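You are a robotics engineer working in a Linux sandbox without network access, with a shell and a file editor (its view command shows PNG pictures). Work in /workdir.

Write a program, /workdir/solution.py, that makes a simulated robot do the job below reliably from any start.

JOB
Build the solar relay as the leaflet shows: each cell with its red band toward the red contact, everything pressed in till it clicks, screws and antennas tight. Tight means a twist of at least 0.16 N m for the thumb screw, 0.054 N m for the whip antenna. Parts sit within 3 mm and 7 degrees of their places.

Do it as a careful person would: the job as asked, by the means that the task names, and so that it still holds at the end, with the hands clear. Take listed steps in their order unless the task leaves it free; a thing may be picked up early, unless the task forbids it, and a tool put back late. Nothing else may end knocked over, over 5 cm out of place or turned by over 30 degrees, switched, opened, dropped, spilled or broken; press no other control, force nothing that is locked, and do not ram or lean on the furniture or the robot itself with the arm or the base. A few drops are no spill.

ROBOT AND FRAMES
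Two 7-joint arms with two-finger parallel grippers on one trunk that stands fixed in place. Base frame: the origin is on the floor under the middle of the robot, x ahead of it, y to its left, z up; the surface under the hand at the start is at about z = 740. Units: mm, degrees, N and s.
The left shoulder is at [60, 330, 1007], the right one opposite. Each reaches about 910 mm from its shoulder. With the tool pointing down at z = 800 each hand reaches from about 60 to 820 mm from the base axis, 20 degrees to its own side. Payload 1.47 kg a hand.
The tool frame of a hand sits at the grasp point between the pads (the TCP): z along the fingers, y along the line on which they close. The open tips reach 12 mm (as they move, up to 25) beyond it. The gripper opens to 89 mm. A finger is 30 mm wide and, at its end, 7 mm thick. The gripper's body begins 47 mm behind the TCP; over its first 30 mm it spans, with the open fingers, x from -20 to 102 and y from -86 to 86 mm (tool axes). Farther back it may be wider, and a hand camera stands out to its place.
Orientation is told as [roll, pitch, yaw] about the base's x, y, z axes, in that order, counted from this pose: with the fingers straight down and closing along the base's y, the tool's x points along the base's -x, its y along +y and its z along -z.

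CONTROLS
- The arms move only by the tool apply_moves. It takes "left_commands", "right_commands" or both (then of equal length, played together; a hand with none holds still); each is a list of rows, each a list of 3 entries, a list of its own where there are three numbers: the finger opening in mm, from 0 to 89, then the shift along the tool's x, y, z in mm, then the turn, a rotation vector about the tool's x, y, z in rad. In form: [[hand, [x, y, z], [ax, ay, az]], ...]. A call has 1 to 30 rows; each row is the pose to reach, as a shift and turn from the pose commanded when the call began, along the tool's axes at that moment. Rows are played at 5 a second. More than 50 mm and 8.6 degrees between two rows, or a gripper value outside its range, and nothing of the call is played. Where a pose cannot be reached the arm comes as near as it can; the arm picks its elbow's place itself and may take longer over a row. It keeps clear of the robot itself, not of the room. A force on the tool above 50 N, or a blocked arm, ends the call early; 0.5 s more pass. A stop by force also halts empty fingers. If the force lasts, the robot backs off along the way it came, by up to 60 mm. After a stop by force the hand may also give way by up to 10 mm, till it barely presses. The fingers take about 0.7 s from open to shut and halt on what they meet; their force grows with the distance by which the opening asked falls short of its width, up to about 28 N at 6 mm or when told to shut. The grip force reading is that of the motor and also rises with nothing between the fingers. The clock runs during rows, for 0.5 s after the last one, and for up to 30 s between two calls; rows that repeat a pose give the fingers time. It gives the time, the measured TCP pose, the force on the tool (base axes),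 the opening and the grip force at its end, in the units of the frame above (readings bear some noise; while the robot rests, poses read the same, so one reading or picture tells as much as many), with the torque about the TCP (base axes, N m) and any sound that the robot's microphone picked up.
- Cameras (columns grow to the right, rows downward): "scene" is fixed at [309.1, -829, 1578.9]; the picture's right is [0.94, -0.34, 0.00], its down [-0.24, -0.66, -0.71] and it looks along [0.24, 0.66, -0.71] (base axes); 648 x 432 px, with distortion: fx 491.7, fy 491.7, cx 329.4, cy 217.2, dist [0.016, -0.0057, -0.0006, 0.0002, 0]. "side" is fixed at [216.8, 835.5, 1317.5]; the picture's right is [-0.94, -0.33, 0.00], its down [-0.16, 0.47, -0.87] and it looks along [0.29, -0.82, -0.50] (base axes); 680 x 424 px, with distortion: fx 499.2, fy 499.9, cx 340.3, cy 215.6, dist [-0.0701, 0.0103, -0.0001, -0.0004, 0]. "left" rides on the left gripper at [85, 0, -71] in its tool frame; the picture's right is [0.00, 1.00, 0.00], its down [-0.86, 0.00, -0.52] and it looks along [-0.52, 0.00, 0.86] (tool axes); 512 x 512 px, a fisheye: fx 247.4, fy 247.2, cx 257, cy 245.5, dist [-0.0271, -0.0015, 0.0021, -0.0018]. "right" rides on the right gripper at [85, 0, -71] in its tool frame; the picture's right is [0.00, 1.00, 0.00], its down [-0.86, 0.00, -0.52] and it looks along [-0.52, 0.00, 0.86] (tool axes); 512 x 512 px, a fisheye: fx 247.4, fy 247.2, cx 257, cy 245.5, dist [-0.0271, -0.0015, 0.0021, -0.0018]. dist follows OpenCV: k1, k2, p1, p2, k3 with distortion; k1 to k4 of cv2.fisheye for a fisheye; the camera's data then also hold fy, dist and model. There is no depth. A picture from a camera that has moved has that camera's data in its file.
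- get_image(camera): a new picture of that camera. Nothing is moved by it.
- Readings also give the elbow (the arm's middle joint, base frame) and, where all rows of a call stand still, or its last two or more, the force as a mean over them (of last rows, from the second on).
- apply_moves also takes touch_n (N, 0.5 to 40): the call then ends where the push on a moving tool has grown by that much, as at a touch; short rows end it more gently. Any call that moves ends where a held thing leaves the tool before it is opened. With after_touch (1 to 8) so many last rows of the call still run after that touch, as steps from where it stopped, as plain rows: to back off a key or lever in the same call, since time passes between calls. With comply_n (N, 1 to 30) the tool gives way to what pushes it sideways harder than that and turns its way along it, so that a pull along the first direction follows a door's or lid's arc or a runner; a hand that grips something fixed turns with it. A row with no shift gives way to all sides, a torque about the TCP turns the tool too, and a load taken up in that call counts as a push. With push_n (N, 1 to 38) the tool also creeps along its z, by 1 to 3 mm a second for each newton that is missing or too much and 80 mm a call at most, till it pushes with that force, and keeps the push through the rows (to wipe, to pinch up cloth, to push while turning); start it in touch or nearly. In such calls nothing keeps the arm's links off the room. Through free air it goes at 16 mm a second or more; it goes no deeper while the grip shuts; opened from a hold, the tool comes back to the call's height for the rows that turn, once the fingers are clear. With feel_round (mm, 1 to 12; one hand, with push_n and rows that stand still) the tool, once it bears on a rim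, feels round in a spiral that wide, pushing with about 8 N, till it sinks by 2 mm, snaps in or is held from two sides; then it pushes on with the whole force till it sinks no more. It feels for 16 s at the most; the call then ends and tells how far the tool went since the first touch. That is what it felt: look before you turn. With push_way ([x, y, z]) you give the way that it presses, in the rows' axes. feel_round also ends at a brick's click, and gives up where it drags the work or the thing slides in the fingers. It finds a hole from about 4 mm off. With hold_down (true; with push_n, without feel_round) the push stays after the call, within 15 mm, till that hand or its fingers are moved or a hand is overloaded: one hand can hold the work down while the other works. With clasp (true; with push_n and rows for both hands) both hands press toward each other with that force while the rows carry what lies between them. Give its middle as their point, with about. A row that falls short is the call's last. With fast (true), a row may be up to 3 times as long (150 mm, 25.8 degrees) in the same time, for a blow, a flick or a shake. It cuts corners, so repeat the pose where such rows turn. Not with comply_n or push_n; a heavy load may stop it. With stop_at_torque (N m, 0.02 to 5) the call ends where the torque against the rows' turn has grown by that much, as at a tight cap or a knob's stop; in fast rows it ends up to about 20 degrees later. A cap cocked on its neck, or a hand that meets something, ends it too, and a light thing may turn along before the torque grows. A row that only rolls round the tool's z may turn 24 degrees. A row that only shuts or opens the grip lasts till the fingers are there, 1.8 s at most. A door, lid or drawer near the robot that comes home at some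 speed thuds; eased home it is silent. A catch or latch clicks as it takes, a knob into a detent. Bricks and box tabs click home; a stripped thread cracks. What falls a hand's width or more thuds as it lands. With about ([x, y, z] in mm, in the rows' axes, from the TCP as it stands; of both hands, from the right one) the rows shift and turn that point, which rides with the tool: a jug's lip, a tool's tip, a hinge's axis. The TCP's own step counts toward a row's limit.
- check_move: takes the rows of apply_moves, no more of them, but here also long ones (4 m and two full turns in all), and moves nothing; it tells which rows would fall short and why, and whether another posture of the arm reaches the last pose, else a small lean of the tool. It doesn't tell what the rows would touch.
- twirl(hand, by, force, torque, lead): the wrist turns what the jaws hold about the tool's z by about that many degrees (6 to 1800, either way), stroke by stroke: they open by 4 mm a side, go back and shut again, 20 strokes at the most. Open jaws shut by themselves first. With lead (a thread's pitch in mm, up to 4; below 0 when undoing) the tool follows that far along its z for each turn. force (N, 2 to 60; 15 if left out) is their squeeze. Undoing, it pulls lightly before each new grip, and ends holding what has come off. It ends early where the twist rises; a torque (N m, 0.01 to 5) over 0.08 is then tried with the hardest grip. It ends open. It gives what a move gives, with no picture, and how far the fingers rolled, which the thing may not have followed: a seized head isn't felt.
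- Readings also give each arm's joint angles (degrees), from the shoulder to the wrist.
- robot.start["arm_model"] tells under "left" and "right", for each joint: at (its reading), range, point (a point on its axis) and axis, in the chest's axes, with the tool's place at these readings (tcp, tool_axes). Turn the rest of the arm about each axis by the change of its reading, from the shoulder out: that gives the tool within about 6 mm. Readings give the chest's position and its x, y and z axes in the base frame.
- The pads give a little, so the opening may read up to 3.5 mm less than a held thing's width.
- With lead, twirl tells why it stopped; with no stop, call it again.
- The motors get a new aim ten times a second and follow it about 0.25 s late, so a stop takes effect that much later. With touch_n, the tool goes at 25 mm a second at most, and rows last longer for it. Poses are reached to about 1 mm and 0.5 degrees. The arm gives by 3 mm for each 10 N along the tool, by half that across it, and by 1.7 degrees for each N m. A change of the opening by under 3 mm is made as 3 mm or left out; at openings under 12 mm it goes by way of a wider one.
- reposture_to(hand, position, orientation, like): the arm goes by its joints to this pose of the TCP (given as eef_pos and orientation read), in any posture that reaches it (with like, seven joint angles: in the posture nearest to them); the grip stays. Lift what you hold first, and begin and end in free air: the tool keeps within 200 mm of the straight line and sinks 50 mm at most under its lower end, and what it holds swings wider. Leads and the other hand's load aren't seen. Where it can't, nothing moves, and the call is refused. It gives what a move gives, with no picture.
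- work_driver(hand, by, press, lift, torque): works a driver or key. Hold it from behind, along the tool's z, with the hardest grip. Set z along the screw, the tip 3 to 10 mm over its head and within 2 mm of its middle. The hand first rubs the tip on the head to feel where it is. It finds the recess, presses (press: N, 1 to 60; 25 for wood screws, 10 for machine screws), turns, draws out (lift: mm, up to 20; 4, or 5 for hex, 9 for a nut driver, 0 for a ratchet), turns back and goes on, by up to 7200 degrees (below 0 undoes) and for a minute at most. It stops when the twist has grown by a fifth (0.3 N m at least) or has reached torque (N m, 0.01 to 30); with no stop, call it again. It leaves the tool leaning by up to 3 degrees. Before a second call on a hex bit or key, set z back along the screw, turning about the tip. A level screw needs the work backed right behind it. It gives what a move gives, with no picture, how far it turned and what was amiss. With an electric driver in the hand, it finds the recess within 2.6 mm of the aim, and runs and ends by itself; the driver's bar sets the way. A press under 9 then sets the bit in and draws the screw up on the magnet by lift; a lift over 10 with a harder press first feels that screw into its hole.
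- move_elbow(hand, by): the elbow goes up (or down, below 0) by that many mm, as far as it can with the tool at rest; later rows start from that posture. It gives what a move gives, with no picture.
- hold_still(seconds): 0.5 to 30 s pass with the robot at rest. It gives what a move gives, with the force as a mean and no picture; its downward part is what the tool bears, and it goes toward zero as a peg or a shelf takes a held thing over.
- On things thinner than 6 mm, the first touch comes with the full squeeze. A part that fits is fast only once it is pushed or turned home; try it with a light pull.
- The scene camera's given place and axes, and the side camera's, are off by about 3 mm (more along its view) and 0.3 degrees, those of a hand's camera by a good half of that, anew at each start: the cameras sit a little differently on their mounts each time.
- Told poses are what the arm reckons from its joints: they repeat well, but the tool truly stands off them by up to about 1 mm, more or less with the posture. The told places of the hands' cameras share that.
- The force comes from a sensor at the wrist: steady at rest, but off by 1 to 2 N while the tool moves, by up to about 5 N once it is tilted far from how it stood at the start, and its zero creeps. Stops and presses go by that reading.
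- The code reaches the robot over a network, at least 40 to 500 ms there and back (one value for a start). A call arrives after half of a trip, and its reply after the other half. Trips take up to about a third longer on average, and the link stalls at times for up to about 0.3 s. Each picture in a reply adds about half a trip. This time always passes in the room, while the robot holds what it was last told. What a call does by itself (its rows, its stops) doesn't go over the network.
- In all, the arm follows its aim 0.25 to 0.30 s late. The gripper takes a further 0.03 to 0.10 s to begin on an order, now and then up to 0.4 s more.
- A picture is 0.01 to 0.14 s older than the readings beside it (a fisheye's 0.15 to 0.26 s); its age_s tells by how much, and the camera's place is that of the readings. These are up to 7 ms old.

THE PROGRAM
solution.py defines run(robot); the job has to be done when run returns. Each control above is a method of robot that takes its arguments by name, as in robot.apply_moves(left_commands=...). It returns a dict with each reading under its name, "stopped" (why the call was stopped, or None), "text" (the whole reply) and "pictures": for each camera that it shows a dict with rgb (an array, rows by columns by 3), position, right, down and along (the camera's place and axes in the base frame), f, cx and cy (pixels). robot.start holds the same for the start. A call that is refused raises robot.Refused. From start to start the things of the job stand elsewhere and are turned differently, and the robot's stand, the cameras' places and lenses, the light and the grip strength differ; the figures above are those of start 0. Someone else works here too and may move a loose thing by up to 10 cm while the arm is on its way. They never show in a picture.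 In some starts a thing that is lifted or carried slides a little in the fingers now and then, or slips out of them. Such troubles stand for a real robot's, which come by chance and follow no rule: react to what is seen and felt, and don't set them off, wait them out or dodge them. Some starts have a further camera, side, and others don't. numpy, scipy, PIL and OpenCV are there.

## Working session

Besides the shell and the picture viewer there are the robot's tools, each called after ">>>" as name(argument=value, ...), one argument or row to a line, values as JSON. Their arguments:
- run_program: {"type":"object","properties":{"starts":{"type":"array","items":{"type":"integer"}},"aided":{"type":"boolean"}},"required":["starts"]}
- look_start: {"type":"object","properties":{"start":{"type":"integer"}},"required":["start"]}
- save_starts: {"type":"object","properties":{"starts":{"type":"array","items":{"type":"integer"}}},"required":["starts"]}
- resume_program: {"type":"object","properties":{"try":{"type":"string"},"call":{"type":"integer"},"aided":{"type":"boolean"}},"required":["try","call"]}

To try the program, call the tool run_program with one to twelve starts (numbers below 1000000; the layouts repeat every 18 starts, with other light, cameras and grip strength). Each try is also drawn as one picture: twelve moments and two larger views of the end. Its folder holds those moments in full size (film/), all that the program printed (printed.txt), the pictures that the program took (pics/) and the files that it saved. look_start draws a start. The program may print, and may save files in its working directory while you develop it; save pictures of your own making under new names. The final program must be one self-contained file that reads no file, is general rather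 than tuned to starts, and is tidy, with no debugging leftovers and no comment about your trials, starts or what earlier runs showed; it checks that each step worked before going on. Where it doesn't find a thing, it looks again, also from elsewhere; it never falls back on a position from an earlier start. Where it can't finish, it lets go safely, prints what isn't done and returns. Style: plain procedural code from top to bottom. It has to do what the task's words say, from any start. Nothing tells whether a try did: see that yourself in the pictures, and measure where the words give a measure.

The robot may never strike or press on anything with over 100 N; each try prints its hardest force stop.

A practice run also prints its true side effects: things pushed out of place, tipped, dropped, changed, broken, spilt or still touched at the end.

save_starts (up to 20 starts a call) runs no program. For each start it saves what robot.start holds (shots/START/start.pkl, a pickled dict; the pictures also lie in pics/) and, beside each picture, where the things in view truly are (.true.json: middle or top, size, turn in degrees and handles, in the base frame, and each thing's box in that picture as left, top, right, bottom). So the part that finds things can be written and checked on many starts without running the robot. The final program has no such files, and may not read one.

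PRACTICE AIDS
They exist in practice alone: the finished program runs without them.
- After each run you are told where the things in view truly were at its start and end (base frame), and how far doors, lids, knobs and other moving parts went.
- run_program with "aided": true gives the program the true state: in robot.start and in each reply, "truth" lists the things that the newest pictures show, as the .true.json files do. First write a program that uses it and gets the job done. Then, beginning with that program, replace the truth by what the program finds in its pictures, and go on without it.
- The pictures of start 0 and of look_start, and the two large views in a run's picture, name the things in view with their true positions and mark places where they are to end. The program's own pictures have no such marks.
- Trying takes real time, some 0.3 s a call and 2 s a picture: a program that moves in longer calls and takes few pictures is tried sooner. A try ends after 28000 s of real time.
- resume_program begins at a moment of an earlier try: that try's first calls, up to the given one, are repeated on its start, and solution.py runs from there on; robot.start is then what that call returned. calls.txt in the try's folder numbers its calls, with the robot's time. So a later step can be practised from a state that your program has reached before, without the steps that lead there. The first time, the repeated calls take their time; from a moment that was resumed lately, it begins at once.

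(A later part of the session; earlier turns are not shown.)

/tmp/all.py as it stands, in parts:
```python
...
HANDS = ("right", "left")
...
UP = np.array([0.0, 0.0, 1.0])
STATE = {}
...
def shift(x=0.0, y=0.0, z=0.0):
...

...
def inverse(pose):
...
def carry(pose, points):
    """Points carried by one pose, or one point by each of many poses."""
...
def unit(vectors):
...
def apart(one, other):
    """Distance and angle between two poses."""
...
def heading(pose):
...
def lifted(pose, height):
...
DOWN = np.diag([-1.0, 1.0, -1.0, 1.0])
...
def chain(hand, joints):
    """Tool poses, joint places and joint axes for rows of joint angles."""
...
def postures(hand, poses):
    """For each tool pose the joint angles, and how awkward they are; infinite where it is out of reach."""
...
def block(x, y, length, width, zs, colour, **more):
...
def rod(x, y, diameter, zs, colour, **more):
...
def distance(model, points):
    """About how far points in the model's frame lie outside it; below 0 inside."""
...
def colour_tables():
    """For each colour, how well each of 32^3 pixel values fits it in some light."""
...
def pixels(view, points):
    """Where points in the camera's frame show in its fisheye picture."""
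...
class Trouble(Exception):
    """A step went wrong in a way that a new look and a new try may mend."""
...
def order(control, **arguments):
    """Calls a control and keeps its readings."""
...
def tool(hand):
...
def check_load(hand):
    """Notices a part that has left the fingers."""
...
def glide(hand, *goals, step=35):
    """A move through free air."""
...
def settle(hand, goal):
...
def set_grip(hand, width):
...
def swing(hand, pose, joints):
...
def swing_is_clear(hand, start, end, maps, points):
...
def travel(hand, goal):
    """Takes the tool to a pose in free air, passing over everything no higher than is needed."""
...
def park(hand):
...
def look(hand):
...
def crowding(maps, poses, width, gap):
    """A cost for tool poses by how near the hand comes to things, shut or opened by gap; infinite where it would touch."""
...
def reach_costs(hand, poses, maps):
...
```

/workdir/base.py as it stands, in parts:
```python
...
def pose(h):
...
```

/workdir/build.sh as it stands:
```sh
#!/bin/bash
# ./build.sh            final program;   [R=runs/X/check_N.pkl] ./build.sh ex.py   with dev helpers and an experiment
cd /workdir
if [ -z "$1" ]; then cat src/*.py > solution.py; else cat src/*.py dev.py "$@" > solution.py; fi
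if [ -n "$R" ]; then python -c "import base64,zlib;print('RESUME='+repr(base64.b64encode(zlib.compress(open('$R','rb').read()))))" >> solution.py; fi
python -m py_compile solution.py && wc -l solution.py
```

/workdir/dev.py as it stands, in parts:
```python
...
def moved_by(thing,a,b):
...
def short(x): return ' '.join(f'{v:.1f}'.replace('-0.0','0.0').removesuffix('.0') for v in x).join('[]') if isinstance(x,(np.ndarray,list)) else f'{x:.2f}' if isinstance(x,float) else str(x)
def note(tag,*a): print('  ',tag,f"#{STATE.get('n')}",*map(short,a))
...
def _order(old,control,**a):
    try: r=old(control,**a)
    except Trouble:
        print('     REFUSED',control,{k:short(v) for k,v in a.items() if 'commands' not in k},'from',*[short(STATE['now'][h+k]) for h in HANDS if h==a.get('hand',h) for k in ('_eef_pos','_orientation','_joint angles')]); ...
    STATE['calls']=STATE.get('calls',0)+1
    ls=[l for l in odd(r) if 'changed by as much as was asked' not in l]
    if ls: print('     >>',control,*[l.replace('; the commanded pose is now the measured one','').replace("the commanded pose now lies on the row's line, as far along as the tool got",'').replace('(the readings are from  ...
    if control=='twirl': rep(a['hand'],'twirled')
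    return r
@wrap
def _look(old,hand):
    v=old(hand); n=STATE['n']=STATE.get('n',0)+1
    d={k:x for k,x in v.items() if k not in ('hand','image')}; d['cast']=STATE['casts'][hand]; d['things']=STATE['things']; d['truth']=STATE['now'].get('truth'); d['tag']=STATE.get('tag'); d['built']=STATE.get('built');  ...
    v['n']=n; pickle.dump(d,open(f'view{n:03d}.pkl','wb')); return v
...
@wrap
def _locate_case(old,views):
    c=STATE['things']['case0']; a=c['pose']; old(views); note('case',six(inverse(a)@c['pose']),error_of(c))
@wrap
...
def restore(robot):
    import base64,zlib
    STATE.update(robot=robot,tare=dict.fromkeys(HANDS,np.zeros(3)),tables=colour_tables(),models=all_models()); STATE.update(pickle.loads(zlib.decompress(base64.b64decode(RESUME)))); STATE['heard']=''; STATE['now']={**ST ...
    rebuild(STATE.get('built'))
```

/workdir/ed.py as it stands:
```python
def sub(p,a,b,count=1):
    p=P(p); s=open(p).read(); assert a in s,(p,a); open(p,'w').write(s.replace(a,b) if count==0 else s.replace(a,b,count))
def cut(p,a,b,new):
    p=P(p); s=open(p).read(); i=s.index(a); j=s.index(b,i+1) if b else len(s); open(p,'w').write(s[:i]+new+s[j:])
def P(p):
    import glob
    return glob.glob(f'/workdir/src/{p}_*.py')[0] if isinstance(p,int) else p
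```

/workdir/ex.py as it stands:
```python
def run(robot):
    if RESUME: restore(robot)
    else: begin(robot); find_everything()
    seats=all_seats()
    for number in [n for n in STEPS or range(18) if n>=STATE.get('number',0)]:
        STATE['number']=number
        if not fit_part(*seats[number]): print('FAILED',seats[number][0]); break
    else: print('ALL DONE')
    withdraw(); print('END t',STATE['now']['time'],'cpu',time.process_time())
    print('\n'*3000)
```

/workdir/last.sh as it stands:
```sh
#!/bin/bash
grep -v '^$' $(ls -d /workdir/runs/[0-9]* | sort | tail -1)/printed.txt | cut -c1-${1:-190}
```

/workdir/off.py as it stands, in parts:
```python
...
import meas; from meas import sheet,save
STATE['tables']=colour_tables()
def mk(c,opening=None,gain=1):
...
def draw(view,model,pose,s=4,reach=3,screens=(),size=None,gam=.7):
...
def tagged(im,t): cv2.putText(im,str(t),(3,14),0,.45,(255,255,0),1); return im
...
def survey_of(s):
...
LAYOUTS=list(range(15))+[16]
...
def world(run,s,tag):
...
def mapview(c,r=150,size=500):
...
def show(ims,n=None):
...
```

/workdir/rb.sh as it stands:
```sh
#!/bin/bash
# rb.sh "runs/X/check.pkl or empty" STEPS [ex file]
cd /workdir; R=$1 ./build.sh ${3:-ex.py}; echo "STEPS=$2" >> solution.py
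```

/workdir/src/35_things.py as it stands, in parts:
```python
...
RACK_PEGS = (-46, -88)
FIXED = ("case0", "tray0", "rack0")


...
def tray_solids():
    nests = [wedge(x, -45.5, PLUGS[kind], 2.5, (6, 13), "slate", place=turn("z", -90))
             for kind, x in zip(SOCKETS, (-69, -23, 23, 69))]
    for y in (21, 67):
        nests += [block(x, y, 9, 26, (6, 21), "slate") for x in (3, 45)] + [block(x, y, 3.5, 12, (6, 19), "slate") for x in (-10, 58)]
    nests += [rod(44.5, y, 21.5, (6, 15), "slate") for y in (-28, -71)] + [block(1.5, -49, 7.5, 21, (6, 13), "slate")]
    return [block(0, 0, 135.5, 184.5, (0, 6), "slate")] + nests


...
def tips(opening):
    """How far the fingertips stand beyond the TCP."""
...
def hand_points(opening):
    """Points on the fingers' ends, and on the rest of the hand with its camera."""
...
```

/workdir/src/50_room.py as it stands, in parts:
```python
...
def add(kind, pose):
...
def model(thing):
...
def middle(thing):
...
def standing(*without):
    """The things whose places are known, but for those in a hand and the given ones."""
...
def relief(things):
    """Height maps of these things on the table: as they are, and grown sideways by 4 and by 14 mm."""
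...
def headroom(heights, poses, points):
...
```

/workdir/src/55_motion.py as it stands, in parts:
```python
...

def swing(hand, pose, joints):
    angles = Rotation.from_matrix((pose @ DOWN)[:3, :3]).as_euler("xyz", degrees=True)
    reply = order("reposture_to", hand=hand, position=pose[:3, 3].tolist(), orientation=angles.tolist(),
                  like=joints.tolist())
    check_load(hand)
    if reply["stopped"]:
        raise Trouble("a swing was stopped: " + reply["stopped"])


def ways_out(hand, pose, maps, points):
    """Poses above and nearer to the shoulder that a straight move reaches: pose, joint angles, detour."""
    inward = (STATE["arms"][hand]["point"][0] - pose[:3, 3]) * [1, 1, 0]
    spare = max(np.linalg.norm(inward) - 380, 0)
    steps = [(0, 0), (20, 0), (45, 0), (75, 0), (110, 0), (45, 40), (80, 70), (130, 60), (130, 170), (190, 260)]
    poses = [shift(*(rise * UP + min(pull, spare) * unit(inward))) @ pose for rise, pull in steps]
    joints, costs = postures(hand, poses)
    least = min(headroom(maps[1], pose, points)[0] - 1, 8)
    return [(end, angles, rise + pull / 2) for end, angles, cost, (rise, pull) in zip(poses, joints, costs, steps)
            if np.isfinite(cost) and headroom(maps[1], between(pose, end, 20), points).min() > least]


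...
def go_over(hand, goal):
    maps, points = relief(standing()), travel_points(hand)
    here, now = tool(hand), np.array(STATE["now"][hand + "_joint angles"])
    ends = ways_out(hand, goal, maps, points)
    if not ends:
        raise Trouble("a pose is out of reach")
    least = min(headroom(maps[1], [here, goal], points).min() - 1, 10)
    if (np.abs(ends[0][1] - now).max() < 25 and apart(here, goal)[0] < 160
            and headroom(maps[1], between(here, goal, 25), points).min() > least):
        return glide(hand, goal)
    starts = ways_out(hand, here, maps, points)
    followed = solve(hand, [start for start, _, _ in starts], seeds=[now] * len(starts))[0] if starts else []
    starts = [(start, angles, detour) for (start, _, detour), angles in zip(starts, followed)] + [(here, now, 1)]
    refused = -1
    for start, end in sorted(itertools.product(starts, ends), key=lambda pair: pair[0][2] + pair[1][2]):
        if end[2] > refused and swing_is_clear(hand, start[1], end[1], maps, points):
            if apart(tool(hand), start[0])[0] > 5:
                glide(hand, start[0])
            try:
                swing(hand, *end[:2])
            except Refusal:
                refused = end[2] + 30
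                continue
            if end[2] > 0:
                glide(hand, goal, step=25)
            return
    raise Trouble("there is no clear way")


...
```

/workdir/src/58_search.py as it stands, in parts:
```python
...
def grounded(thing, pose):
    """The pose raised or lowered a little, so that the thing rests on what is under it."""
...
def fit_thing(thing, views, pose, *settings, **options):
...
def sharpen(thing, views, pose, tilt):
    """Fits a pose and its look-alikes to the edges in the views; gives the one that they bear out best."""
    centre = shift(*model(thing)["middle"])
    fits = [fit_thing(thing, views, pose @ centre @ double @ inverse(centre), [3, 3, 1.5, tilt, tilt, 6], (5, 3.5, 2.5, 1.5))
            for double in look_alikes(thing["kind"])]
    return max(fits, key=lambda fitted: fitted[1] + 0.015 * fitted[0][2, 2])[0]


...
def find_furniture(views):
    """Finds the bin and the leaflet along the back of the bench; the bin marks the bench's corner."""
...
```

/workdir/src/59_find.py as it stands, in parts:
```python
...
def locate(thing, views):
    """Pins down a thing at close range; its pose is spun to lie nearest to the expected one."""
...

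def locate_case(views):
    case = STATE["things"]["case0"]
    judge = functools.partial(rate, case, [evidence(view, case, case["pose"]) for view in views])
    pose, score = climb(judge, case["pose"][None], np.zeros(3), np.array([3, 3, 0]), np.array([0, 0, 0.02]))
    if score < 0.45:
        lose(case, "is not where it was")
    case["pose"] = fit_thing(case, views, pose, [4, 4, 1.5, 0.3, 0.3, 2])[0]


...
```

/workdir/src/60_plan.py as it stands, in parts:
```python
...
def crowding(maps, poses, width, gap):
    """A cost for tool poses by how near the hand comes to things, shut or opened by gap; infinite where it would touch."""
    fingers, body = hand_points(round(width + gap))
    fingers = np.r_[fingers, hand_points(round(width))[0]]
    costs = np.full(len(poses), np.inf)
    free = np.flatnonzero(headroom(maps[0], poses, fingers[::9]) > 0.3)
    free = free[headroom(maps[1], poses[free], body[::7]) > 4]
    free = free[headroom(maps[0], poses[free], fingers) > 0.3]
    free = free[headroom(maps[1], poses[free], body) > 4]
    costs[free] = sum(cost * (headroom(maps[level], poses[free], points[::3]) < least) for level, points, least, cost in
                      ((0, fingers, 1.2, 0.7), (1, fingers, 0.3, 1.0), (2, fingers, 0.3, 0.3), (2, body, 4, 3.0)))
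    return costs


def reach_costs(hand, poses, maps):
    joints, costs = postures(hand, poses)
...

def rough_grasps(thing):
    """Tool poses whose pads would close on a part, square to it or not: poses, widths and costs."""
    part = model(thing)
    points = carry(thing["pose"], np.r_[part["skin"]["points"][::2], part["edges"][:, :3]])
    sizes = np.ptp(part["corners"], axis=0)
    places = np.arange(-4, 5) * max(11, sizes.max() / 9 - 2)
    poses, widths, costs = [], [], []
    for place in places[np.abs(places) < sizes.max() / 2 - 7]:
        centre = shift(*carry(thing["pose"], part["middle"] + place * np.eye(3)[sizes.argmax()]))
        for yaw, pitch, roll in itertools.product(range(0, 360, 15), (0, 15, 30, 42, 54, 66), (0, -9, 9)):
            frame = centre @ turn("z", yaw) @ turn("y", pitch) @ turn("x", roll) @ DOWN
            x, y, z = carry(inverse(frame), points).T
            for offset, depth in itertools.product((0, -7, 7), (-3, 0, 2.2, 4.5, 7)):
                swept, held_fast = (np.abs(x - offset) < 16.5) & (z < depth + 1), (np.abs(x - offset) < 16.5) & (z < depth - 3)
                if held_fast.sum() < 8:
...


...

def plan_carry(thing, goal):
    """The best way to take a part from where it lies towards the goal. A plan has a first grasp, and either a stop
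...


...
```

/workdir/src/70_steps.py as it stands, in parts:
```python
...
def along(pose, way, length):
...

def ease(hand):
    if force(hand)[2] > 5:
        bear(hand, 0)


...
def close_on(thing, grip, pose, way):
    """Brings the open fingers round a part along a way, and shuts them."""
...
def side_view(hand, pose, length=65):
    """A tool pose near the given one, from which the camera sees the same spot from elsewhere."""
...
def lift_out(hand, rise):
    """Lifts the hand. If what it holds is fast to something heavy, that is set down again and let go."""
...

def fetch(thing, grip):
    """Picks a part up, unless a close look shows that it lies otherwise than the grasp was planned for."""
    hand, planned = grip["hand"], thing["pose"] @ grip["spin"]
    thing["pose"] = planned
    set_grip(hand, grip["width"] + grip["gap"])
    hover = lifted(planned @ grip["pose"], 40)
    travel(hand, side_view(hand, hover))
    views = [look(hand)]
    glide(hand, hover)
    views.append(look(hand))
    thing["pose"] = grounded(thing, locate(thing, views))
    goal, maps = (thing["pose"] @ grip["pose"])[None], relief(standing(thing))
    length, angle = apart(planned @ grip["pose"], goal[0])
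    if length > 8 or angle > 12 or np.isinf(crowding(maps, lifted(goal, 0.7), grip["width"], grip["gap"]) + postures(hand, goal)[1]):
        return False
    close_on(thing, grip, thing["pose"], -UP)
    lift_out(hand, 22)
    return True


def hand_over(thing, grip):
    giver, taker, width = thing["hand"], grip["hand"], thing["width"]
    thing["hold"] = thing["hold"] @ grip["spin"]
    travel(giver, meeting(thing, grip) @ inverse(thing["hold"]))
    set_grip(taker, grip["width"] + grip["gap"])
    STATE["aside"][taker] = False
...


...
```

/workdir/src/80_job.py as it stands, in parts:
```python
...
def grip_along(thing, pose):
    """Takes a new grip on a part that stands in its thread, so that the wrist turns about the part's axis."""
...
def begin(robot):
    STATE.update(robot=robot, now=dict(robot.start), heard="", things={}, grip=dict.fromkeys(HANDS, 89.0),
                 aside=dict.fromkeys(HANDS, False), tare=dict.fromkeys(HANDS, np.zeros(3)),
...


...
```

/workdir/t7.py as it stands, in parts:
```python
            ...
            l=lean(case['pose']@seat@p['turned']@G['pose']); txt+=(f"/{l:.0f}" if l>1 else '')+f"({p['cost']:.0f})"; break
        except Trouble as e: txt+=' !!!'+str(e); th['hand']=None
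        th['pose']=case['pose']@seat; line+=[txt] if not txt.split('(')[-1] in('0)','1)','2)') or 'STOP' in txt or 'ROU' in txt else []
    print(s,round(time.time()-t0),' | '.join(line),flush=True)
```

```bash
cd /workdir && export OMP_NUM_THREADS=1 && python - <<'E'
from ed import *
sub(35,'''        nests += [block(x, y, 9, 26, (6, 21), "slate") for x in (3, 45)] + [block(x, y, 3.5, 12, (6, 19), "slate") for x in (-10, 58)]
    nests += [rod(44.5, y, 21.5, (6, 15), "slate") for y in (-28, -71)] + [block(1.5, -49, 7.5, 21, (6, 13), "slate")]
    return [block(0, 0, 135.5, 184.5, (0, 6), "slate")] + nests''','''        nests += [block(x, y, 9, 26, (6, 21), "slate") for x in (3.4, 45.6)]
        nests += [block(x, y, 3.5, 12, (6, 19), "slate") for x in (-9.7, 58.6)]
    nests += [rod(45, y, 21.5, (6, 14), "slate") for y in (-28, -71)] + [block(1.8, -49, 7.4, 20, (6, 13), "slate")]
    return [block(0, 0, 136, 185.5, (0, 6), "slate")] + nests''')
sub(35,'for y in (21, 67):','for y in (20.5, 67):')
sub(58,'''    centre = shift(*model(thing)["middle"])
    fits = [fit_thing(thing, views, pose @ centre @ double @ inverse(centre), [3, 3, 1.5, tilt, tilt, 6], (5, 3.5, 2.5, 1.5))
''','''    centre = shift(*model(thing)["middle"])
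    leeway = [3, 3, 0.01, 0.01, 0.01, 6] if thing["name"] in FIXED else [3, 3, 1.5, tilt, tilt, 6]
    fits = [fit_thing(thing, views, pose @ centre @ double @ inverse(centre), leeway, (5, 3.5, 2.5, 1.5))
''')
E
cat > t11.py <<'E'
exec(open('off.py').read())
ims=[]
for s in LAYOUTS[int(sys.argv[1])::2]:
    vs,T=survey_of(s); STATE['things']={}; find_furniture(vs)
    for kind in ('case','tray','rack'):
        th=add(kind,None); P,sc=old_search(th,vs); th['pose']=P
        print(s,kind,f'{sc:.2f}',short(P[:3,3]),f'{heading(P):.0f}',end=' | ')
    print([t['centre'][2] for t in T if t['name']=='relay case'])
    th=STATE['things']['tray0']; v=min(vs,key=lambda v:np.linalg.norm(pixels(v,carry(inverse(v['camera']),[th['pose'][:3,3]]))[0]-(255,200)))
    ims.append(tagged(draw(v,model(th),th['pose'],size=380,gam=.5,reach=1.5),s))
cv2.imwrite(f'v/tr{sys.argv[1]}.png',np.vstack([np.hstack(ims[:4]),np.hstack(ims[4:])])[:,:,::-1])
E
(python t11.py 0 > o0.txt 2>&1 & python t11.py 1 > o1.txt 2>&1; wait); cat o0.txt o1.txt
```

```text
0 case 1.58 [578.2 -104.7 740] -91 | 0 tray 1.08 [566.9 129.8 740] -0 | 0 rack 1.59 [715.7 -356.6 740] 0 | [758.0]
2 case 1.49 [625.9 -242.9 740] 89 | 2 tray 1.01 [566.4 -21.2 740] -0 | 2 rack 1.48 [718.5 -576.5 740] 0 | [758.0]
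4 case 1.70 [478.8 -175.7 740] -43 | 4 tray 1.07 [573.4 76.5 740] 0 | 4 rack 1.57 [691.7 -465.8 740] -2 | [758.0]
6 case 1.62 [608.1 -203.7 740] -88 | 6 tray 1.01 [566 66 740] -1 | 6 rack 1.58 [690.6 -436.3 740] -2 | [758.0]
8 case 1.47 [658.1 -275.2 740] -178 | 8 tray 1.19 [456.1 -82.4 740] -1 | 8 rack 1.65 [715.9 -528.4 740] -0 | [758.0]
10 case 1.50 [474.5 -280.2 740] -160 | 10 tray 1.06 [566.3 -21 740] 0 | 10 rack 1.53 [726 -520.6 740] -10 | [758.0]
12 case 1.59 [557.4 -170.2 740] -173 | 12 tray 1.05 [547.3 168.8 740] 3 | 12 rack 1.54 [680.4 -380.4 740] 15 | [758.0]
14 case 1.61 [515.2 -214.8 740] 169 | 14 tray 0.99 [567.4 79.5 740] -0 | 14 rack 1.41 [713.5 -383.5 740] -6 | [758.0]
1 case 1.72 [429.1 -157.7 740] 22 | 1 tray 1.10 [567.1 78.3 740] -0 | 1 rack 1.43 [717.1 -475 740] 3 | [758.0]
3 case 1.57 [447.5 -171.1 740] 84 | 3 tray 1.06 [575.9 74.1 740] 3 | 3 rack 1.39 [723.4 -385.3 740] 1 | [758.0]
5 case 1.46 [566.3 -179.6 740] -86 | 5 tray 1.13 [567.3 78.9 740] -0 | 5 rack 1.31 [717.4 -427.3 740] -0 | [758.0]
7 case 1.53 [602.6 -201.9 740] -97 | 7 tray 1.07 [555.3 41 740] -5 | 7 rack 1.40 [716.9 -427.2 740] -0 | [758.0]
9 case 1.48 [503.5 -181.9 740] 180 | 9 tray 1.13 [578.2 107.2 740] 1 | 9 rack 1.54 [663.1 -467.8 740] -1 | [758.0]
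11 case 1.52 [531.1 -164 740] -8 | 11 tray 1.16 [567.7 130.6 740] 0 | 11 rack 1.47 [747.1 -374.8 740] -0 | [758.0]
13 case 1.45 [613.3 -164.6 740] 92 | 13 tray 0.99 [581.2 91.9 740] -3 | 13 rack 1.60 [626.7 -490.3 740] 29 | [758.0]
16 case 1.74 [458.4 -69.8 740] 168 | 16 tray 1.17 [568 128.8 740] -0 | 16 rack 1.41 [741.7 -418.1 740] 9 | [758.0]
```

```bash
cd /workdir && grep -h -A1 REFUSED runs/022_start*/printed.txt | cut -c1-420 | head -24; grep -h Trouble runs/022_start4/printed.txt | cut -c1-300 | sort | uniq -c
```

```text
     REFUSED reposture_to {'hand': 'right', 'position': '[400 -20.5 820.3]', 'orientation': '[0 45.2 -90]', 'like': '[31 8.4 0 141.4 86.4 37.6 -135]'} from [700.6 -113 795.4] [-0.2 0.3 63.1] [20.2 52.6 -2.3 67 1.6 60.6 134.9]
     REFUSED reposture_to {'hand': 'right', 'position': '[400 -20.5 865.3]', 'orientation': '[0 45.2 -90]', 'like': '[30.7 0.9 0 142.6 78.2 38.6 -124.9]'} from [700.6 -113 795.4] [-0.2 0.3 63.1] [20.2 52.6 -2.3 67 1.6 60.6 134.9]
     REFUSED reposture_to {'hand': 'right', 'position': '[400 -20.5 930.3]', 'orientation': '[0 45.2 -90]', 'like': '[29.7 -8.5 0 142.3 66.8 42.2 -110.9]'} from [700.6 -113 795.4] [-0.2 0.3 63.1] [20.2 52.6 -2.3 67 1.6 60.6 134.9]
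   pass #84 [-0.9 -1 -0.7 0 0 0] ERR [-1.1 0.1 -0.2] 45 tilt 45
--
     REFUSED reposture_to {'hand': 'right', 'position': '[576.8 -293.4 906.1]', 'orientation': '[0.3 -0.5 -42.5]', 'like': '[4.1 12.2 0 112.3 -0.2 54.9 -133.3]'} from [386.1 -24.2 859.7] [0 -45.3 60] [39.7 -3.2 5.4 146.8 126 13.4 42.8]
     REFUSED reposture_to {'hand': 'right', 'position': '[576.8 -293.4 951.1]', 'orientation': '[0.3 -0.5 -42.5]', 'like': '[4.1 9.5 0 108.2 -0.2 61.8 -133.3]'} from [386.1 -24.2 859.7] [0 -45.3 60] [39.7 -3.2 5.4 146.8 126 13.4 42.8]
     REFUSED reposture_to {'hand': 'right', 'position': '[576.8 -293.4 1016.1]', 'orientation': '[0.3 -0.5 -42.5]', 'like': '[4.1 7.3 0 100.1 -0.2 72 -133.3]'} from [386.1 -24.2 859.7] [0 -45.3 60] [39.7 -3.2 5.4 146.8 126 13.4 42.8]
     REFUSED reposture_to {'hand': 'right', 'position': '[517 -297.6 1036.1]', 'orientation': '[0.3 -0.5 -42.5]', 'like': '[4.1 -4.6 0 110.8 -0.2 73.2 -133.3]'} from [386.1 -24.2 859.7] [0 -45.3 60] [39.7 -3.2 5.4 146.8 126 13.4 42.8]
     REFUSED reposture_to {'hand': 'right', 'position': '[439.2 -303.2 1036.1]', 'orientation': '[0.3 -0.5 -42.5]', 'like': '[4.2 -19.7 0 125.5 -0.2 73.6 -133.3]'} from [386.1 -24.2 859.7] [0 -45.3 60] [39.7 -3.2 5.4 146.8 126 13.4 42.8]
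     REFUSED reposture_to {'hand': 'right', 'position': '[439.2 -303.2 1096.1]', 'orientation': '[0.3 -0.5 -42.5]', 'like': '[4.2 -19.3 0 115.3 -0.2 83.4 -133.4]'} from [386.1 -24.2 859.7] [0 -45.3 60] [39.7 -3.2 5.4 146.8 126 13.4 42.8]
Trouble: there is no clear way
--
     REFUSED reposture_to {'hand': 'right', 'position': '[576.3 -292.9 905.5]', 'orientation': '[0.3 0 -42.5]', 'like': '[4 12.4 0 112.1 0.3 55.3 -133.6]'} from [384.8 -25.2 858.8] [-0.1 -45 60.2] [40.1 -3.3 5.1 146.9 125.6 13.1 43.2]
     REFUSED reposture_to {'hand': 'right', 'position': '[576.3 -292.9 950.5]', 'orientation': '[0.3 0 -42.5]', 'like': '[4 9.7 0 107.9 0.2 62.2 -133.6]'} from [384.8 -25.2 858.8] [-0.1 -45 60.2] [40.1 -3.3 5.1 146.9 125.6 13.1 43.2]
     REFUSED reposture_to {'hand': 'right', 'position': '[576.3 -292.9 1015.5]', 'orientation': '[0.3 0 -42.5]', 'like': '[4 7.5 0 99.9 0.2 72.3 -133.6]'} from [384.8 -25.2 858.8] [-0.1 -45 60.2] [40.1 -3.3 5.1 146.9 125.6 13.1 43.2]
     REFUSED reposture_to {'hand': 'right', 'position': '[516.5 -297.2 1035.5]', 'orientation': '[0.3 0 -42.5]', 'like': '[4 -4.4 0 110.6 0.2 73.6 -133.6]'} from [384.8 -25.2 858.8] [-0.1 -45 60.2] [40.1 -3.3 5.1 146.9 125.6 13.1 43.2]
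     REFUSED reposture_to {'hand': 'right', 'position': '[439.1 -302.8 1035.5]', 'orientation': '[0.3 0 -42.5]', 'like': '[4 -19.4 0 125.2 0.2 73.9 -133.6]'} from [384.8 -25.2 858.8] [-0.1 -45 60.2] [40.1 -3.3 5.1 146.9 125.6 13.1 43.2]
     REFUSED reposture_to {'hand': 'right', 'position': '[439.1 -302.8 1095.5]', 'orientation': '[0.3 0 -42.5]', 'like': '[4 -19 0 115.1 0.2 83.7 -133.6]'} from [384.8 -25.2 858.8] [-0.1 -45 60.2] [40.1 -3.3 5.1 146.9 125.6 13.1 43.2]
Trouble: there is no clear way
--
     REFUSED reposture_to {'hand': 'left', 'position': '[411 19.1 852.8]', 'orientation': '[0 69.9 60]', 'like': '[14.5 27.6 0 119.3 66.3 81.4 -147.8]'} from [408 14 853.2] [0.1 -40.5 -69.1] [38.2 1.4 4.1 143.3 96.4 17 62.2]
     REFUSED reposture_to {'hand': 'left', 'position': '[381.1 45.6 897.8]', 'orientation': '[0 69.9 60]', 'like': '[11.7 16.5 0 127.6 63.8 84 -145.9]'} from [410 13.6 807.5] [0.1 -40.5 -69] [37.7 9.8 3.6 140.1 111.2 18.4 45.5]
     REFUSED reposture_to {'hand': 'left', 'position': '[411 19.1 962.8]', 'orientation': '[0 69.9 60]', 'like': '[13.6 14 0 119.6 64.5 87.4 -135.9]'} from [410 13.6 807.5] [0.1 -40.5 -69] [37.7 9.8 3.6 140.1 111.2 18.4 45.5]
      1 Trouble: the screw0 is not where it was
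      7 Trouble: there is no clear way
```

```bash
cd /workdir && grep -i -m3 refus runs/022_start4/calls.txt | cut -c1-600; cat > ex4.py <<'E'
def run(robot):
    begin(robot)
    def go(hand,j,tag):
        P=chain(hand,np.array([j],float))[0][0]
        angles = Rotation.from_matrix((P @ DOWN)[:3, :3]).as_euler("xyz", degrees=True)
        try:
            r=robot.reposture_to(hand=hand,position=P[:3,3].tolist(),orientation=angles.tolist(),like=list(map(float,j)))
            STATE['now']={**STATE['now'],**r}; print(tag,'ok',short(r[hand+'_joint angles']),r['stopped']); return True
        except robot.Refused as e: print(tag,'REFUSED',short(np.array(j)),str(e)[:300]); return False
    for h in HANDS: set_grip(h,30); park(h)
    for hand,a,b in (('right',[39.7,-3.2,5.4,146.8,126,13.4,42.8],[4.1,7.3,0,100.1,-0.2,72,-133.3]),('right',[20.2,45,-2.3,72,1.6,60.6,134.9],[29.7,-8.5,0,142.3,66.8,42.2,-110.9]),('left',[38.2,1.4,4.1,143.3,96.4,17,62.2],[13.6,14,0,119.6,64.5,87.4,-135.9])):
        a,b=np.array(a),np.array(b)
        now=np.array(STATE['now'][hand+'_joint angles'])
        if not go(hand,a,'start'):
            for t in (.33,.66,1): go(hand,now+(a-now)*t,'start part')
        ps=chain(hand,np.linspace(a,b,40))[0][:,:3,3]; print('bulge',np.linalg.norm(ps-np.linspace(ps[0],ps[-1],40),axis=1).max(),'low',ps[:,2].min())
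        if not go(hand,b,'whole'):
            for t in np.arange(1,9)/8: go(hand,a+(b-a)*t,f'  {t}')
        park(hand)
    print('\n'*3000)
E
./build.sh ex4.py
```

```text
2200 solution.py
```

>>> run_program(
  starts=[0],
  aided=true,
)

```text
start 0: the program ran to its end; ended at 52 s after 13 calls; force stops 0; side effects: none; picture: runs/023_start0/film.png
truly, at the start (base frame, mm): relay case middle [579.0, -105.0, 758.0], turned -91.0 degrees; drying capsule middle [726.0, -4.0, 755.0], turned -20.0 degrees; drying capsule middle [370.0, 59.0, 755.0], turned 119.0 degrees; relay lid middle [442.0, -395.0, 765.0], turned -138.0 degrees; radio module middle [448.0, -226.0, 749.0], turned 101.0 degrees; position module middle [466.0, -105.0, 749.0], turned 38.0 degrees; charger module middle [771.0, 250.0, 750.0], turned -180.0 degrees; sensor module middle [556.0, 55.0, 756.0], turned 149.0 degrees; lithium cell middle [568.0, 369.0, 749.0], turned -163.0 degrees; lithium cell middle [341.0, 111.0, 749.0], turned 117.0 degrees; fuse middle [686.0, -97.0, 743.0], turned -105.0 degrees; cell keeper middle [352.0, 258.0, 746.0], turned 80.0 degrees; cell keeper middle [690.0, 188.0, 746.0], turned -140.0 degrees; thumb screw middle [765.0, -518.0, 751.0], turned -166.0 degrees; thumb screw middle [699.0, -191.0, 751.0], turned -37.0 degrees; vent cap middle [758.0, -137.0, 749.0], turned -108.0 degrees
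truly, at the end (base frame, mm): relay case middle [579.0, -105.0, 758.0], turned -91.0 degrees; drying capsule middle [726.0, -4.0, 755.0], turned -20.0 degrees; drying capsule middle [370.0, 59.0, 755.0], turned 119.0 degrees; relay lid middle [442.0, -395.0, 765.0], turned -138.0 degrees; radio module middle [448.0, -226.0, 749.0], turned 101.0 degrees; position module middle [466.0, -105.0, 749.0], turned 38.0 degrees; charger module middle [771.0, 250.0, 750.0], turned -180.0 degrees; sensor module middle [556.0, 55.0, 756.0], turned 149.0 degrees; lithium cell middle [568.0, 369.0, 749.0], turned -163.0 degrees; lithium cell middle [341.0, 111.0, 749.0], turned 117.0 degrees; fuse middle [686.0, -97.0, 743.0], turned -105.0 degrees; cell keeper middle [352.0, 258.0, 746.0], turned 80.0 degrees; cell keeper middle [690.0, 188.0, 746.0], turned -140.0 degrees; thumb screw middle [765.0, -518.0, 751.0], turned -166.0 degrees; thumb screw middle [699.0, -191.0, 751.0], turned -37.0 degrees; vent cap middle [758.0, -137.0, 749.0], turned -108.0 degrees
```

```bash
cd /workdir && ./last.sh | cut -c1-330
```

```text
start ok [32.8 -3.3 12.4 147 125.4 13.6 43.9] None
bulge 158.1051206156642 low 859.5088286600846
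whole ok [9 7.4 -5.4 99.9 0.7 72.2 -134.2] None
start ok [21.4 45.3 -4.1 71.4 2.9 61.1 134.1] None
bulge 48.606156542733856 low 847.4830273550042
whole ok [26.2 -8.6 3.5 142.4 67.6 42.5 -111.4] None
start ok [30.3 1.6 11.9 143.2 95.7 17.1 62.6] None
bulge 50.747539841370894 low 853.106608124896
whole ok [9.4 14.2 4.5 119.4 63.7 86.8 -135.5] None
```

```bash
cd /workdir && grep -v '^$' runs/022_start4/printed.txt | grep -n -B14 -m1 'REFUSED.*576.8 -293.4 906' | cut -c1-200; grep -c . runs/022_start4/calls.txt; ls runs/022_start4/check* | tail -4; tail -22 runs/022_start4/calls.txt | cut -c1-200; grep -c REFUSED runs/0[12]*/printed.txt | grep -v ':0'
```

```text
208-   touch [0.1 0.4 5.5] F [0.4 -1 -4] open 22.8 t 673.1
209-   press 4 comply_n [0.4 0.1 5.5] F [0.1 1.2 2.3] open 22.8 t 675.1
210-     >> twirl fingers rolled: 1090.0 strokes: 7
211-   twirled [0.4 0.4 1.6] F [0.1 0.5 -0.6] open 33.9 t 745.3
212-     >> twirl fingers rolled: 1080.0 strokes: 7
213-   twirled [0.1 2.3 -1.7] F [0.4 0 -0.4] open 33.9 t 814.6
214-     >> twirl fingers rolled: 10.0 strokes: 2 stopped: the twist at the wrist rose to the torque asked for
215-   twirled [0.2 2.1 -1.5] F [0.1 -0.1 -0.4] open 33.9 t 834.6
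216-   seen #88 ERR [1.1 -1.3 1] 4 tilt 0
217-screw1 left cost 5.8 lean 15 w 5 at [458.9 -349.5 751.5] PASS t 836.2 call 406 cpu 194
218-   search #90 screw1 1.21 [0 -0.5 -0.9 -0.1 0.1 -0.6] up [0 1 0] ERR [0 0 -0.4] 0 tilt 90
219-   shut [0.3 -0.1 -0.4] F [0.1 0 0.2] open 4.5 t 850.5
220-   pass #92 [1.1 0.1 -1.4 0 0 0] ERR [0.1 -0.2 1.7] 45 tilt 45
221-   shut [0 -0.6 1] F [-0.2 -0.5 0.2] open 22.5 t 868.6
222:     REFUSED reposture_to {'hand': 'right', 'position': '[576.8 -293.4 906.1]', 'orientation': '[0.3 -0.5 -42.5]', 'like': '[4.1 12.2 0 112.3 -0.2 54.9 -133.3]'} from [386.1 -24.2 859.7] [0 -45.3 
576
runs/022_start4/check_0348_lid0_over.pkl
runs/022_start4/check_0354_step12.pkl
runs/022_start4/check_0392_screw0_over.pkl
runs/022_start4/check_0406_step13.pkl
555 1099.1 s reposture_to
556 1099.7 s get_image
557 1101.5 s reposture_to
558 1102.0 s get_image
559 1113.0 s apply_moves
560 1116.1 s reposture_to
561 1116.7 s get_image
562 1118.0 s apply_moves
563 1118.5 s get_image
564 1120.3 s apply_moves
565 1121.9 s apply_moves
566 1123.3 s apply_moves
567 1124.6 s apply_moves
568 1125.6 s apply_moves
569 1126.5 s apply_moves
570 1128.3 s apply_moves
571 1129.3 s apply_moves
572 1132.0 s apply_moves
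573 1133.0 s apply_moves
574 1134.6 s apply_moves
575 1135.5 s apply_moves
576 1139.3 s reposture_to
runs/018_start1/printed.txt:2
runs/018_start5/printed.txt:3
runs/019_start0/printed.txt:1
runs/022_start1/printed.txt:3
runs/022_start4/printed.txt:42
```

```bash
cd /workdir && python - <<'E'
from ed import *
cut(55,'def swing(','def ways_out','''def swing(hand, pose, joints):
    """Goes to a pose along a straight line in joint angles; row by row, if the robot will not do it at once."""
    angles = Rotation.from_matrix((pose @ DOWN)[:3, :3]).as_euler("xyz", degrees=True)
    try:
        reply = order("reposture_to", hand=hand, position=pose[:3, 3].tolist(), orientation=angles.tolist(),
                      like=joints.tolist())
    except Refusal:
        way = chain(hand, np.linspace(STATE["now"][hand + "_joint angles"], joints, 16))[0]
        for leg in (way[1:6], way[6:11], [*way[11:-1], pose]):
            glide(hand, *leg)
            if apart(tool(hand), leg[-1])[1] > 10:
                raise Trouble("the arm cannot follow a swing")
        return settle(hand, pose)
    check_load(hand)
    if reply["stopped"]:
        raise Trouble("a swing was stopped: " + reply["stopped"])


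''')
cut(55,'    refused = -1','    raise Trouble("there is no clear','''    for start, end in sorted(itertools.product(starts, ends), key=lambda pair: pair[0][2] + pair[1][2]):
        if swing_is_clear(hand, start[1], end[1], maps, points):
            if start[2] > 1:
                glide(hand, start[0])
            swing(hand, *end[:2])
            if end[2] > 0:
                glide(hand, goal, step=25)
            return
''')
sub('dev.py','''    except Trouble:
        print('     REFUSED',control,{k:short(v) for k,v in a.items() if 'commands' not in k},'from',*[short(STATE['now'][h+k]) for h in HANDS if h==a.get('hand',h) for k in ('_eef_pos','_orientation','_joint angles')]); raise''','''    except Trouble as e:
        print('     REFUSED',str(e)[:200],short(a.get('like')),'from',*[short(STATE['now'][h+'_joint angles']) for h in HANDS if h==a.get('hand',h)]); raise''')
sub('dev.py','''@wrap
def _look(''','''@wrap
def _swing(old,hand,pose,joints):
    try: old(hand,pose,joints)
    finally:
        if np.abs(joints-STATE['now'][hand+'_joint angles']).max()>25: print('     swing wanted',short(joints),'got',short(STATE['now'][hand+'_joint angles']))
@wrap
def _look(''')
E
./rb.sh runs/022_start4/check_0406_step13.pkl "[13]"
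```

```text
2200 solution.py
```

>>> resume_program(
  try="022_start4",
  call=406,
  aided=true,
)

```text
start 4: the program ran to its end; ended at 1097 s after 57 calls; force stops 0; side effects: none; picture: runs/024_start4/film.png
truly, at the start (base frame, mm): relay case middle [479.0, -176.0, 758.0], turned -42.0 degrees; drying capsule middle [767.0, 258.0, 755.0], turned 39.0 degrees; drying capsule middle [404.0, -24.0, 755.0], turned 135.0 degrees; relay lid middle [582.0, -427.0, 765.0], turned -90.0 degrees; radio module middle [577.0, 8.0, 755.0], turned -9.0 degrees; position module middle [782.0, 136.0, 749.0], turned 147.0 degrees; charger module middle [692.0, 211.0, 750.0], turned -56.0 degrees; sensor module middle [477.0, 331.0, 750.0], turned -38.0 degrees; lithium cell middle [713.0, -159.0, 749.0], turned 161.0 degrees; lithium cell middle [700.0, 124.0, 749.0], turned -35.0 degrees; fuse middle [639.0, 251.0, 743.0], turned -13.0 degrees; cell keeper middle [600.0, 222.0, 746.0], turned -84.0 degrees; cell keeper middle [391.0, 150.0, 746.0], turned -81.0 degrees; thumb screw middle [712.0, -321.0, 751.0], turned 12.0 degrees; thumb screw middle [459.0, -350.0, 751.0], turned 22.0 degrees; vent cap middle [889.0, -557.0, 749.0], turned 109.0 degrees
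truly, at the end (base frame, mm): relay case middle [473.0, -174.0, 758.0], turned -44.0 degrees; drying capsule middle [496.0, -135.0, 759.0], turned 74.0 degrees; drying capsule middle [434.0, -198.0, 759.0], turned 138.0 degrees; relay lid middle [473.0, -174.0, 785.0], turned -45.0 degrees; radio module middle [507.0, -171.0, 758.0], turned -45.0 degrees; position module middle [538.0, -202.0, 758.0], turned -45.0 degrees; charger module middle [470.0, -208.0, 758.0], turned -45.0 degrees; sensor module middle [502.0, -239.0, 758.0], turned -45.0 degrees; lithium cell middle [425.0, -126.0, 757.0], turned -44.0 degrees; lithium cell middle [452.0, -153.0, 757.0], turned -45.0 degrees; fuse middle [404.0, -174.0, 762.0], turned 136.0 degrees; cell keeper middle [453.0, -124.0, 773.0], turned 135.0 degrees; cell keeper middle [423.0, -156.0, 773.0], turned 136.0 degrees; thumb screw middle [386.0, -116.0, 779.0], turned -138.0 degrees; thumb screw middle [532.0, -261.0, 779.0], turned -69.0 degrees; vent cap middle [889.0, -557.0, 749.0], turned 109.0 degrees
```

```bash
cd /workdir && ./last.sh | cut -c1-330
```

```text
screw1 left cost 5.8 lean 15 w 5 at [458.9 -349.5 751.5] PASS t 836.8 call 406 cpu 53
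   search #90 screw1 1.23 [0.5 -0.1 0.1 -0.1 0.1 -0.2] up [0 1 0] ERR [0.4 0.4 0.5] 0 tilt 90
   shut [0.4 0.4 0.5] F [0 -0.2 0.4] open 4.8 t 879.6
   pass #92 [1.9 0.2 -1.2 0 0 0] ERR [-0.2 -0.3 1.6] 45 tilt 45
   shut [0.7 0.2 0.2] F [-0.8 0.1 0.2] open 22.5 t 898.1
     REFUSED reposture_to was refused: it found no way there; nothing moved [4 12.5 0 112.1 0.1 55 -133.6] from [40.3 -3.1 5.1 146.6 126.8 12.7 42.2]
   hold #93 [0 0 2.5 0 0 0] ERR [-1.8 1.2 2.2] 0 tilt 2
   case #93 [-1.1 -0.2 0 0 -0.1 -0.3] ERR [-0.2 -0.4 0.5] 0 tilt 0
   hold #94 [0 0 0.1 0 0 0] ERR [-1.4 1.9 2.3] 1 tilt 3
   case #94 [0 0.4 0.9 0.1 -0.1 -0.1] ERR [0 -0.1 1.4] 1 tilt 0
   over lean 0 [0.8 -0.1 39.7] F [2.3 -0.4 -0.1] open 21.9 t 921.7
   touch [0.1 0.1 36] F [0.2 -0.2 0.5] open 21.9 t 923.1
   press 4  [-0.2 0 36] F [0.1 0.5 4.8] open 21.9 t 925.1
   press 5 comply_n [0.5 -0.1 36] F [-0.2 -0.4 4.8] open 21.9 t 927.1
     >> apply_moves the right tool went since the first touch: [-1.7, 1.9, -32.2] stopped in row 7 (right hand): it sank and bears again, or is held from two sides
   press 5 feel_round [-1.3 2 3.7] F [0.4 -0.8 0.1] open 21.9 t 936.0
   press 4 comply_n [-1.3 2 3.7] F [1.2 0.3 3] open 21.9 t 938.1
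     >> twirl fingers rolled: 1090.0 strokes: 7
   twirled [-3.5 1.2 -2.7] F [-0.2 -0.3 0.3] open 34.8 t 1010.6
     >> twirl fingers rolled: 1029.0 strokes: 8 stopped: the twist at the wrist rose to the torque asked for
   twirled [-5.7 -0.6 -6.9] F [-0.2 -0.2 -0.4] open 34.5 t 1087.6
   seen #95 ERR [5.5 4.2 2.9] 4 tilt 0
ALL DONE
END t 1096.6 cpu 58.174497525
```

```bash
cd /workdir && export OMP_NUM_THREADS=1 && python - <<'E'
from ed import *
sub(80,'''    ease(hand)
    case["pose"] = shift(*(tool(hand) - goal)[:2, 3]) @ case["pose"]
    grip_along(''','''    ease(hand)
    locate_case([look(hand)])
    grip_along(''')
cut(60,'def rough_grasps','def plan_carry','''def rough_frames(thing, maps):
    """Tool frames about points on a part's long axis, for which the gripper's body has room; and a cost for each."""
    part = model(thing)
    sizes = np.ptp(part["corners"], axis=0)
    places = np.arange(-2, 3) * max(11, sizes.max() / 6)
    ways = np.array(list(itertools.product(places[np.abs(places) < sizes.max() / 2 - 7], range(0, 360, 10),
                                           range(0, 75, 8), range(-27, 28, 9))))
    frames = np.tile(np.eye(4), (len(ways), 1, 1))
    frames[:, :3, :3] = Rotation.from_euler("ZYX", ways[:, 1:], degrees=True).as_matrix() @ DOWN[:3, :3]
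    frames[:, :3, 3] = carry(thing["pose"], part["middle"] + ways[:, :1] * np.eye(3)[sizes.argmax()])
    free = headroom(maps[0], lifted(frames, 8) @ shift(z=-22), hand_points(30)[1][::5]) > 0
    return frames[free], np.abs(ways[free]) @ (1 / 25, 0, 1 / 40, 1 / 8)


def rough_grasps(thing, frames, frame_costs):
    """Tool poses near the frames whose pads would close on a part, square to it or not: poses, widths and costs."""
    points = carry(thing["pose"], np.r_[model(thing)["skin"]["points"][::2], model(thing)["edges"][:, :3]])
    x, y, z = np.einsum("nji,npj->inp", frames[:, :3, :3], points - frames[:, None, :3, 3]).astype(np.float32)
    found = []
    for offset, depth in itertools.product((0, -7, 7, -13, 13), (-3, 0, 2.2, 4.5, 7)):
        swept = (np.abs(x - offset) < 16.5) & (z < depth + 1)
        low, high = y.min(1, where=swept, initial=99), y.max(1, where=swept, initial=-99)
        touched = [swept & (np.abs(y - end[:, None]) < 0.8) for end in (low, high)]
        firm = [(side & (z < depth - 3) & (np.abs(x - offset) < 13)).any(1) for side in touched]
        askew = np.abs(np.subtract(*[(x * side).sum(1) / np.maximum(side.sum(1), 1) for side in touched]))
        for k in np.flatnonzero(firm[0] & firm[1] & (high - low > 4) & (high - low < 80)):
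            width = high[k] - low[k]
            found.append((frames[k] @ shift(offset, (low[k] + high[k]) / 2, depth - tips(width)), 2 * math.ceil(width / 2),
                          frame_costs[k] + askew[k] / 10 + abs(offset) / 10 - depth / 4))
    return [np.array(values) for values in zip(*found)] or (np.zeros((0, 4, 4)), np.zeros(0), np.zeros(0))


def plan_rescue(thing, maps):
    """Ways to pinch a part that lies awkwardly, so that it can be laid down in the open."""
    frames, frame_costs = rough_frames(thing, maps)
    plans = []
    for hand in HANDS:
        near = np.isfinite(postures(hand, frames @ shift(z=-30))[1])
        poses, widths, costs = rough_grasps(thing, frames[near], frame_costs[near])
        for width in np.unique(widths):
            costs[widths == width] += crowding(maps, poses[widths == width], width, 7)
        costs[np.isfinite(costs)] += reach_costs(hand, poses[np.isfinite(costs)], maps)
        if np.isfinite(costs).any():
            best = costs.argmin()
            plans.append(dict(cost=costs[best], first=dict(hand=hand, pose=inverse(thing["pose"]) @ poses[best],
                                                           width=widths[best], spin=np.eye(4), gap=7, rough=True)))
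    return plans


''')
sub(60,'''                      ((0, fingers, 1.2, 0.7), (1, fingers, 0.3, 1.0), (2, fingers, 0.3, 0.3), (2, body, 4, 3.0)))
    return costs''','''                      ((0, fingers, 1.2, 0.7), (1, fingers, 0.3, 1.0), (2, fingers, 0.3, 0.3), (2, body, 4, 3.0)))
    for failed in STATE["failed"]:
        alike = (np.abs((poses[:, :3, 1:3] * failed[:3, 1:3]).sum(1)) > 0.94).all(1)
        costs += 2.5 * alike * (np.linalg.norm(poses[:, :3, 3] - failed[:3, 3], axis=1) < 20)
    return costs''')
sub(60,'''"""A cost for tool poses by how near the hand comes to things, shut or opened by gap; infinite where it would touch."""''','''"""A cost for tool poses by how near the hand comes to things, shut or opened by gap, and to grasps that failed;
    infinite where it would touch."""''')
sub(80,'heard="", things={},','heard="", things={}, failed=[],')
sub('dev.py','STATE.update(robot=robot,tare','STATE.update(robot=robot,failed=[],tare')
sub('off.py',"STATE['tables']=colour_tables()","STATE['tables']=colour_tables(); STATE['failed']=[]")
cut(70,'def fetch','def hand_over','''def fetch(thing, grip):
    """Picks a part up, unless a close look shows that it lies otherwise than the grasp was planned for."""
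    hand, planned = grip["hand"], thing["pose"] @ grip["spin"]
    thing["pose"], aim = planned, planned @ grip["pose"]
    way = unit(aim[2, 1] * aim[:3, 1] - UP)
    STATE["failed"].append(aim)
    set_grip(hand, grip["width"] + grip["gap"])
    travel(hand, side_view(hand, along(aim, way, -40)))
    views = [look(hand)]
    glide(hand, along(aim, way, -40))
    views.append(look(hand))
    refit_neighbours(thing, views)
    thing["pose"] = grounded(thing, locate(thing, views))
    goal, maps = (thing["pose"] @ grip["pose"])[None], relief(standing(thing))
    length, angle = apart(aim, goal[0])
    if length > 8 or angle > 12 or np.isinf(crowding(maps, lifted(goal, 0.7), grip["width"], grip["gap"]) + postures(hand, goal)[1]):
        STATE["failed"].pop()
        return False
    close_on(thing, grip, thing["pose"], way)
    lift_out(hand, 22)
    STATE["failed"].pop()
    return True


''')
sub(59,'def locate_case','''def refit_neighbours(thing, views):
    """Pins down what stands close to a thing."""
    for other in standing(thing):
        if other["kind"] not in FURNITURE and distance(model(other), carry(inverse(other["pose"]), [middle(thing)]))[0] < 45:
            pose, support = fit_thing(other, views, other["pose"], [2, 2, 0.01, 0.01, 0.01, 1.5], (4, 2.5, 1.5))
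            if support > 0.3:
                other["pose"] = pose


def locate_case''')
sub(35,'FIXED = ("case0", "tray0", "rack0")','FIXED = ("case0", "tray0", "rack0")\nFURNITURE = ("bench", "room", "bin", "leaflet")')
sub('dev.py','''@wrap
def _locate_case''','''@wrap
def _refit_neighbours(old,th,views):
    a={k:t['pose'] for k,t in STATE['things'].items()}; old(th,views)
    c=[f"{k} {short(moved_by(t,a[k],t['pose'])[[0,1,5]])}" for k,t in STATE['things'].items() if t['pose'] is not a[k] and apart(a[k],t['pose'])[0]>1.5]
    if c: note('near',*c)
@wrap
def _locate_case''')
E
cat > t10.py <<'E'
exec(open('off.py').read())
world(22,3,'step3'); th=STATE['things']['sensor0']; maps=relief(standing(th)); t=time.time()
print(middle(th),heading(th['pose']))
for k in range(3):
    ps=plan_rescue(th,maps); print(time.time()-t)
    for p in ps:
        g=p['first']; T=th['pose']@g['pose']; print(g['hand'],p['cost'],g['width'],short(T[:3,3]),short(Rotation.from_matrix((T@DOWN)[:3,:3]).as_euler('ZYX',degrees=True)),postures(g['hand'],[T,lifted(T,40)]))
    STATE['failed'].append(T)
show([mapview(middle(th))])
E
python t10.py
```

```text
[862.91252616 117.54758682 749.70131562] -52.36700464445929
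0.15726351737976074
left 3.139618537091442 30 [857.8 117.3 770.8] [-140 48 9] (array([[ 21.51743965,  79.3939921 ,   0.        ,  36.5619016 ,
        -56.28215544,  43.30544252,  93.21175781],
       [ 21.60502914,  73.2234645 ,   0.        ,  41.60404124,
        -55.31420534,  44.01613415,  91.92578004]]), array([0.74620863, 0.29128977]))
0.3010983467102051
left 5.639618537091442 30 [857.8 117.3 770.8] [-140 48 9] (array([[ 21.51743965,  79.3939921 ,   0.        ,  36.5619016 ,
        -56.28215544,  43.30544252,  93.21175781],
       [ 21.60502914,  73.2234645 ,   0.        ,  41.60404124,
        -55.31420534,  44.01613415,  91.92578004]]), array([0.74620863, 0.29128977]))
0.44939398765563965
left 8.139618537091442 30 [857.8 117.3 770.8] [-140 48 9] (array([[ 21.51743965,  79.3939921 ,   0.        ,  36.5619016 ,
        -56.28215544,  43.30544252,  93.21175781],
       [ 21.60502914,  73.2234645 ,   0.        ,  41.60404124,
        -55.31420534,  44.01613415,  91.92578004]]), array([0.74620863, 0.29128977]))
```

```bash
cd /workdir && ls runs/022_start3/check*; ./rb.sh $(ls runs/022_start3/check_*_step3.pkl) "[3]"
```

```text
runs/022_start3/check_0026_step0.pkl
runs/022_start3/check_0046_radio0_over.pkl
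runs/022_start3/check_0055_step1.pkl
runs/022_start3/check_0069_position0_over.pkl
runs/022_start3/check_0076_step2.pkl
runs/022_start3/check_0090_charger0_over.pkl
runs/022_start3/check_0097_step3.pkl
2231 solution.py
```

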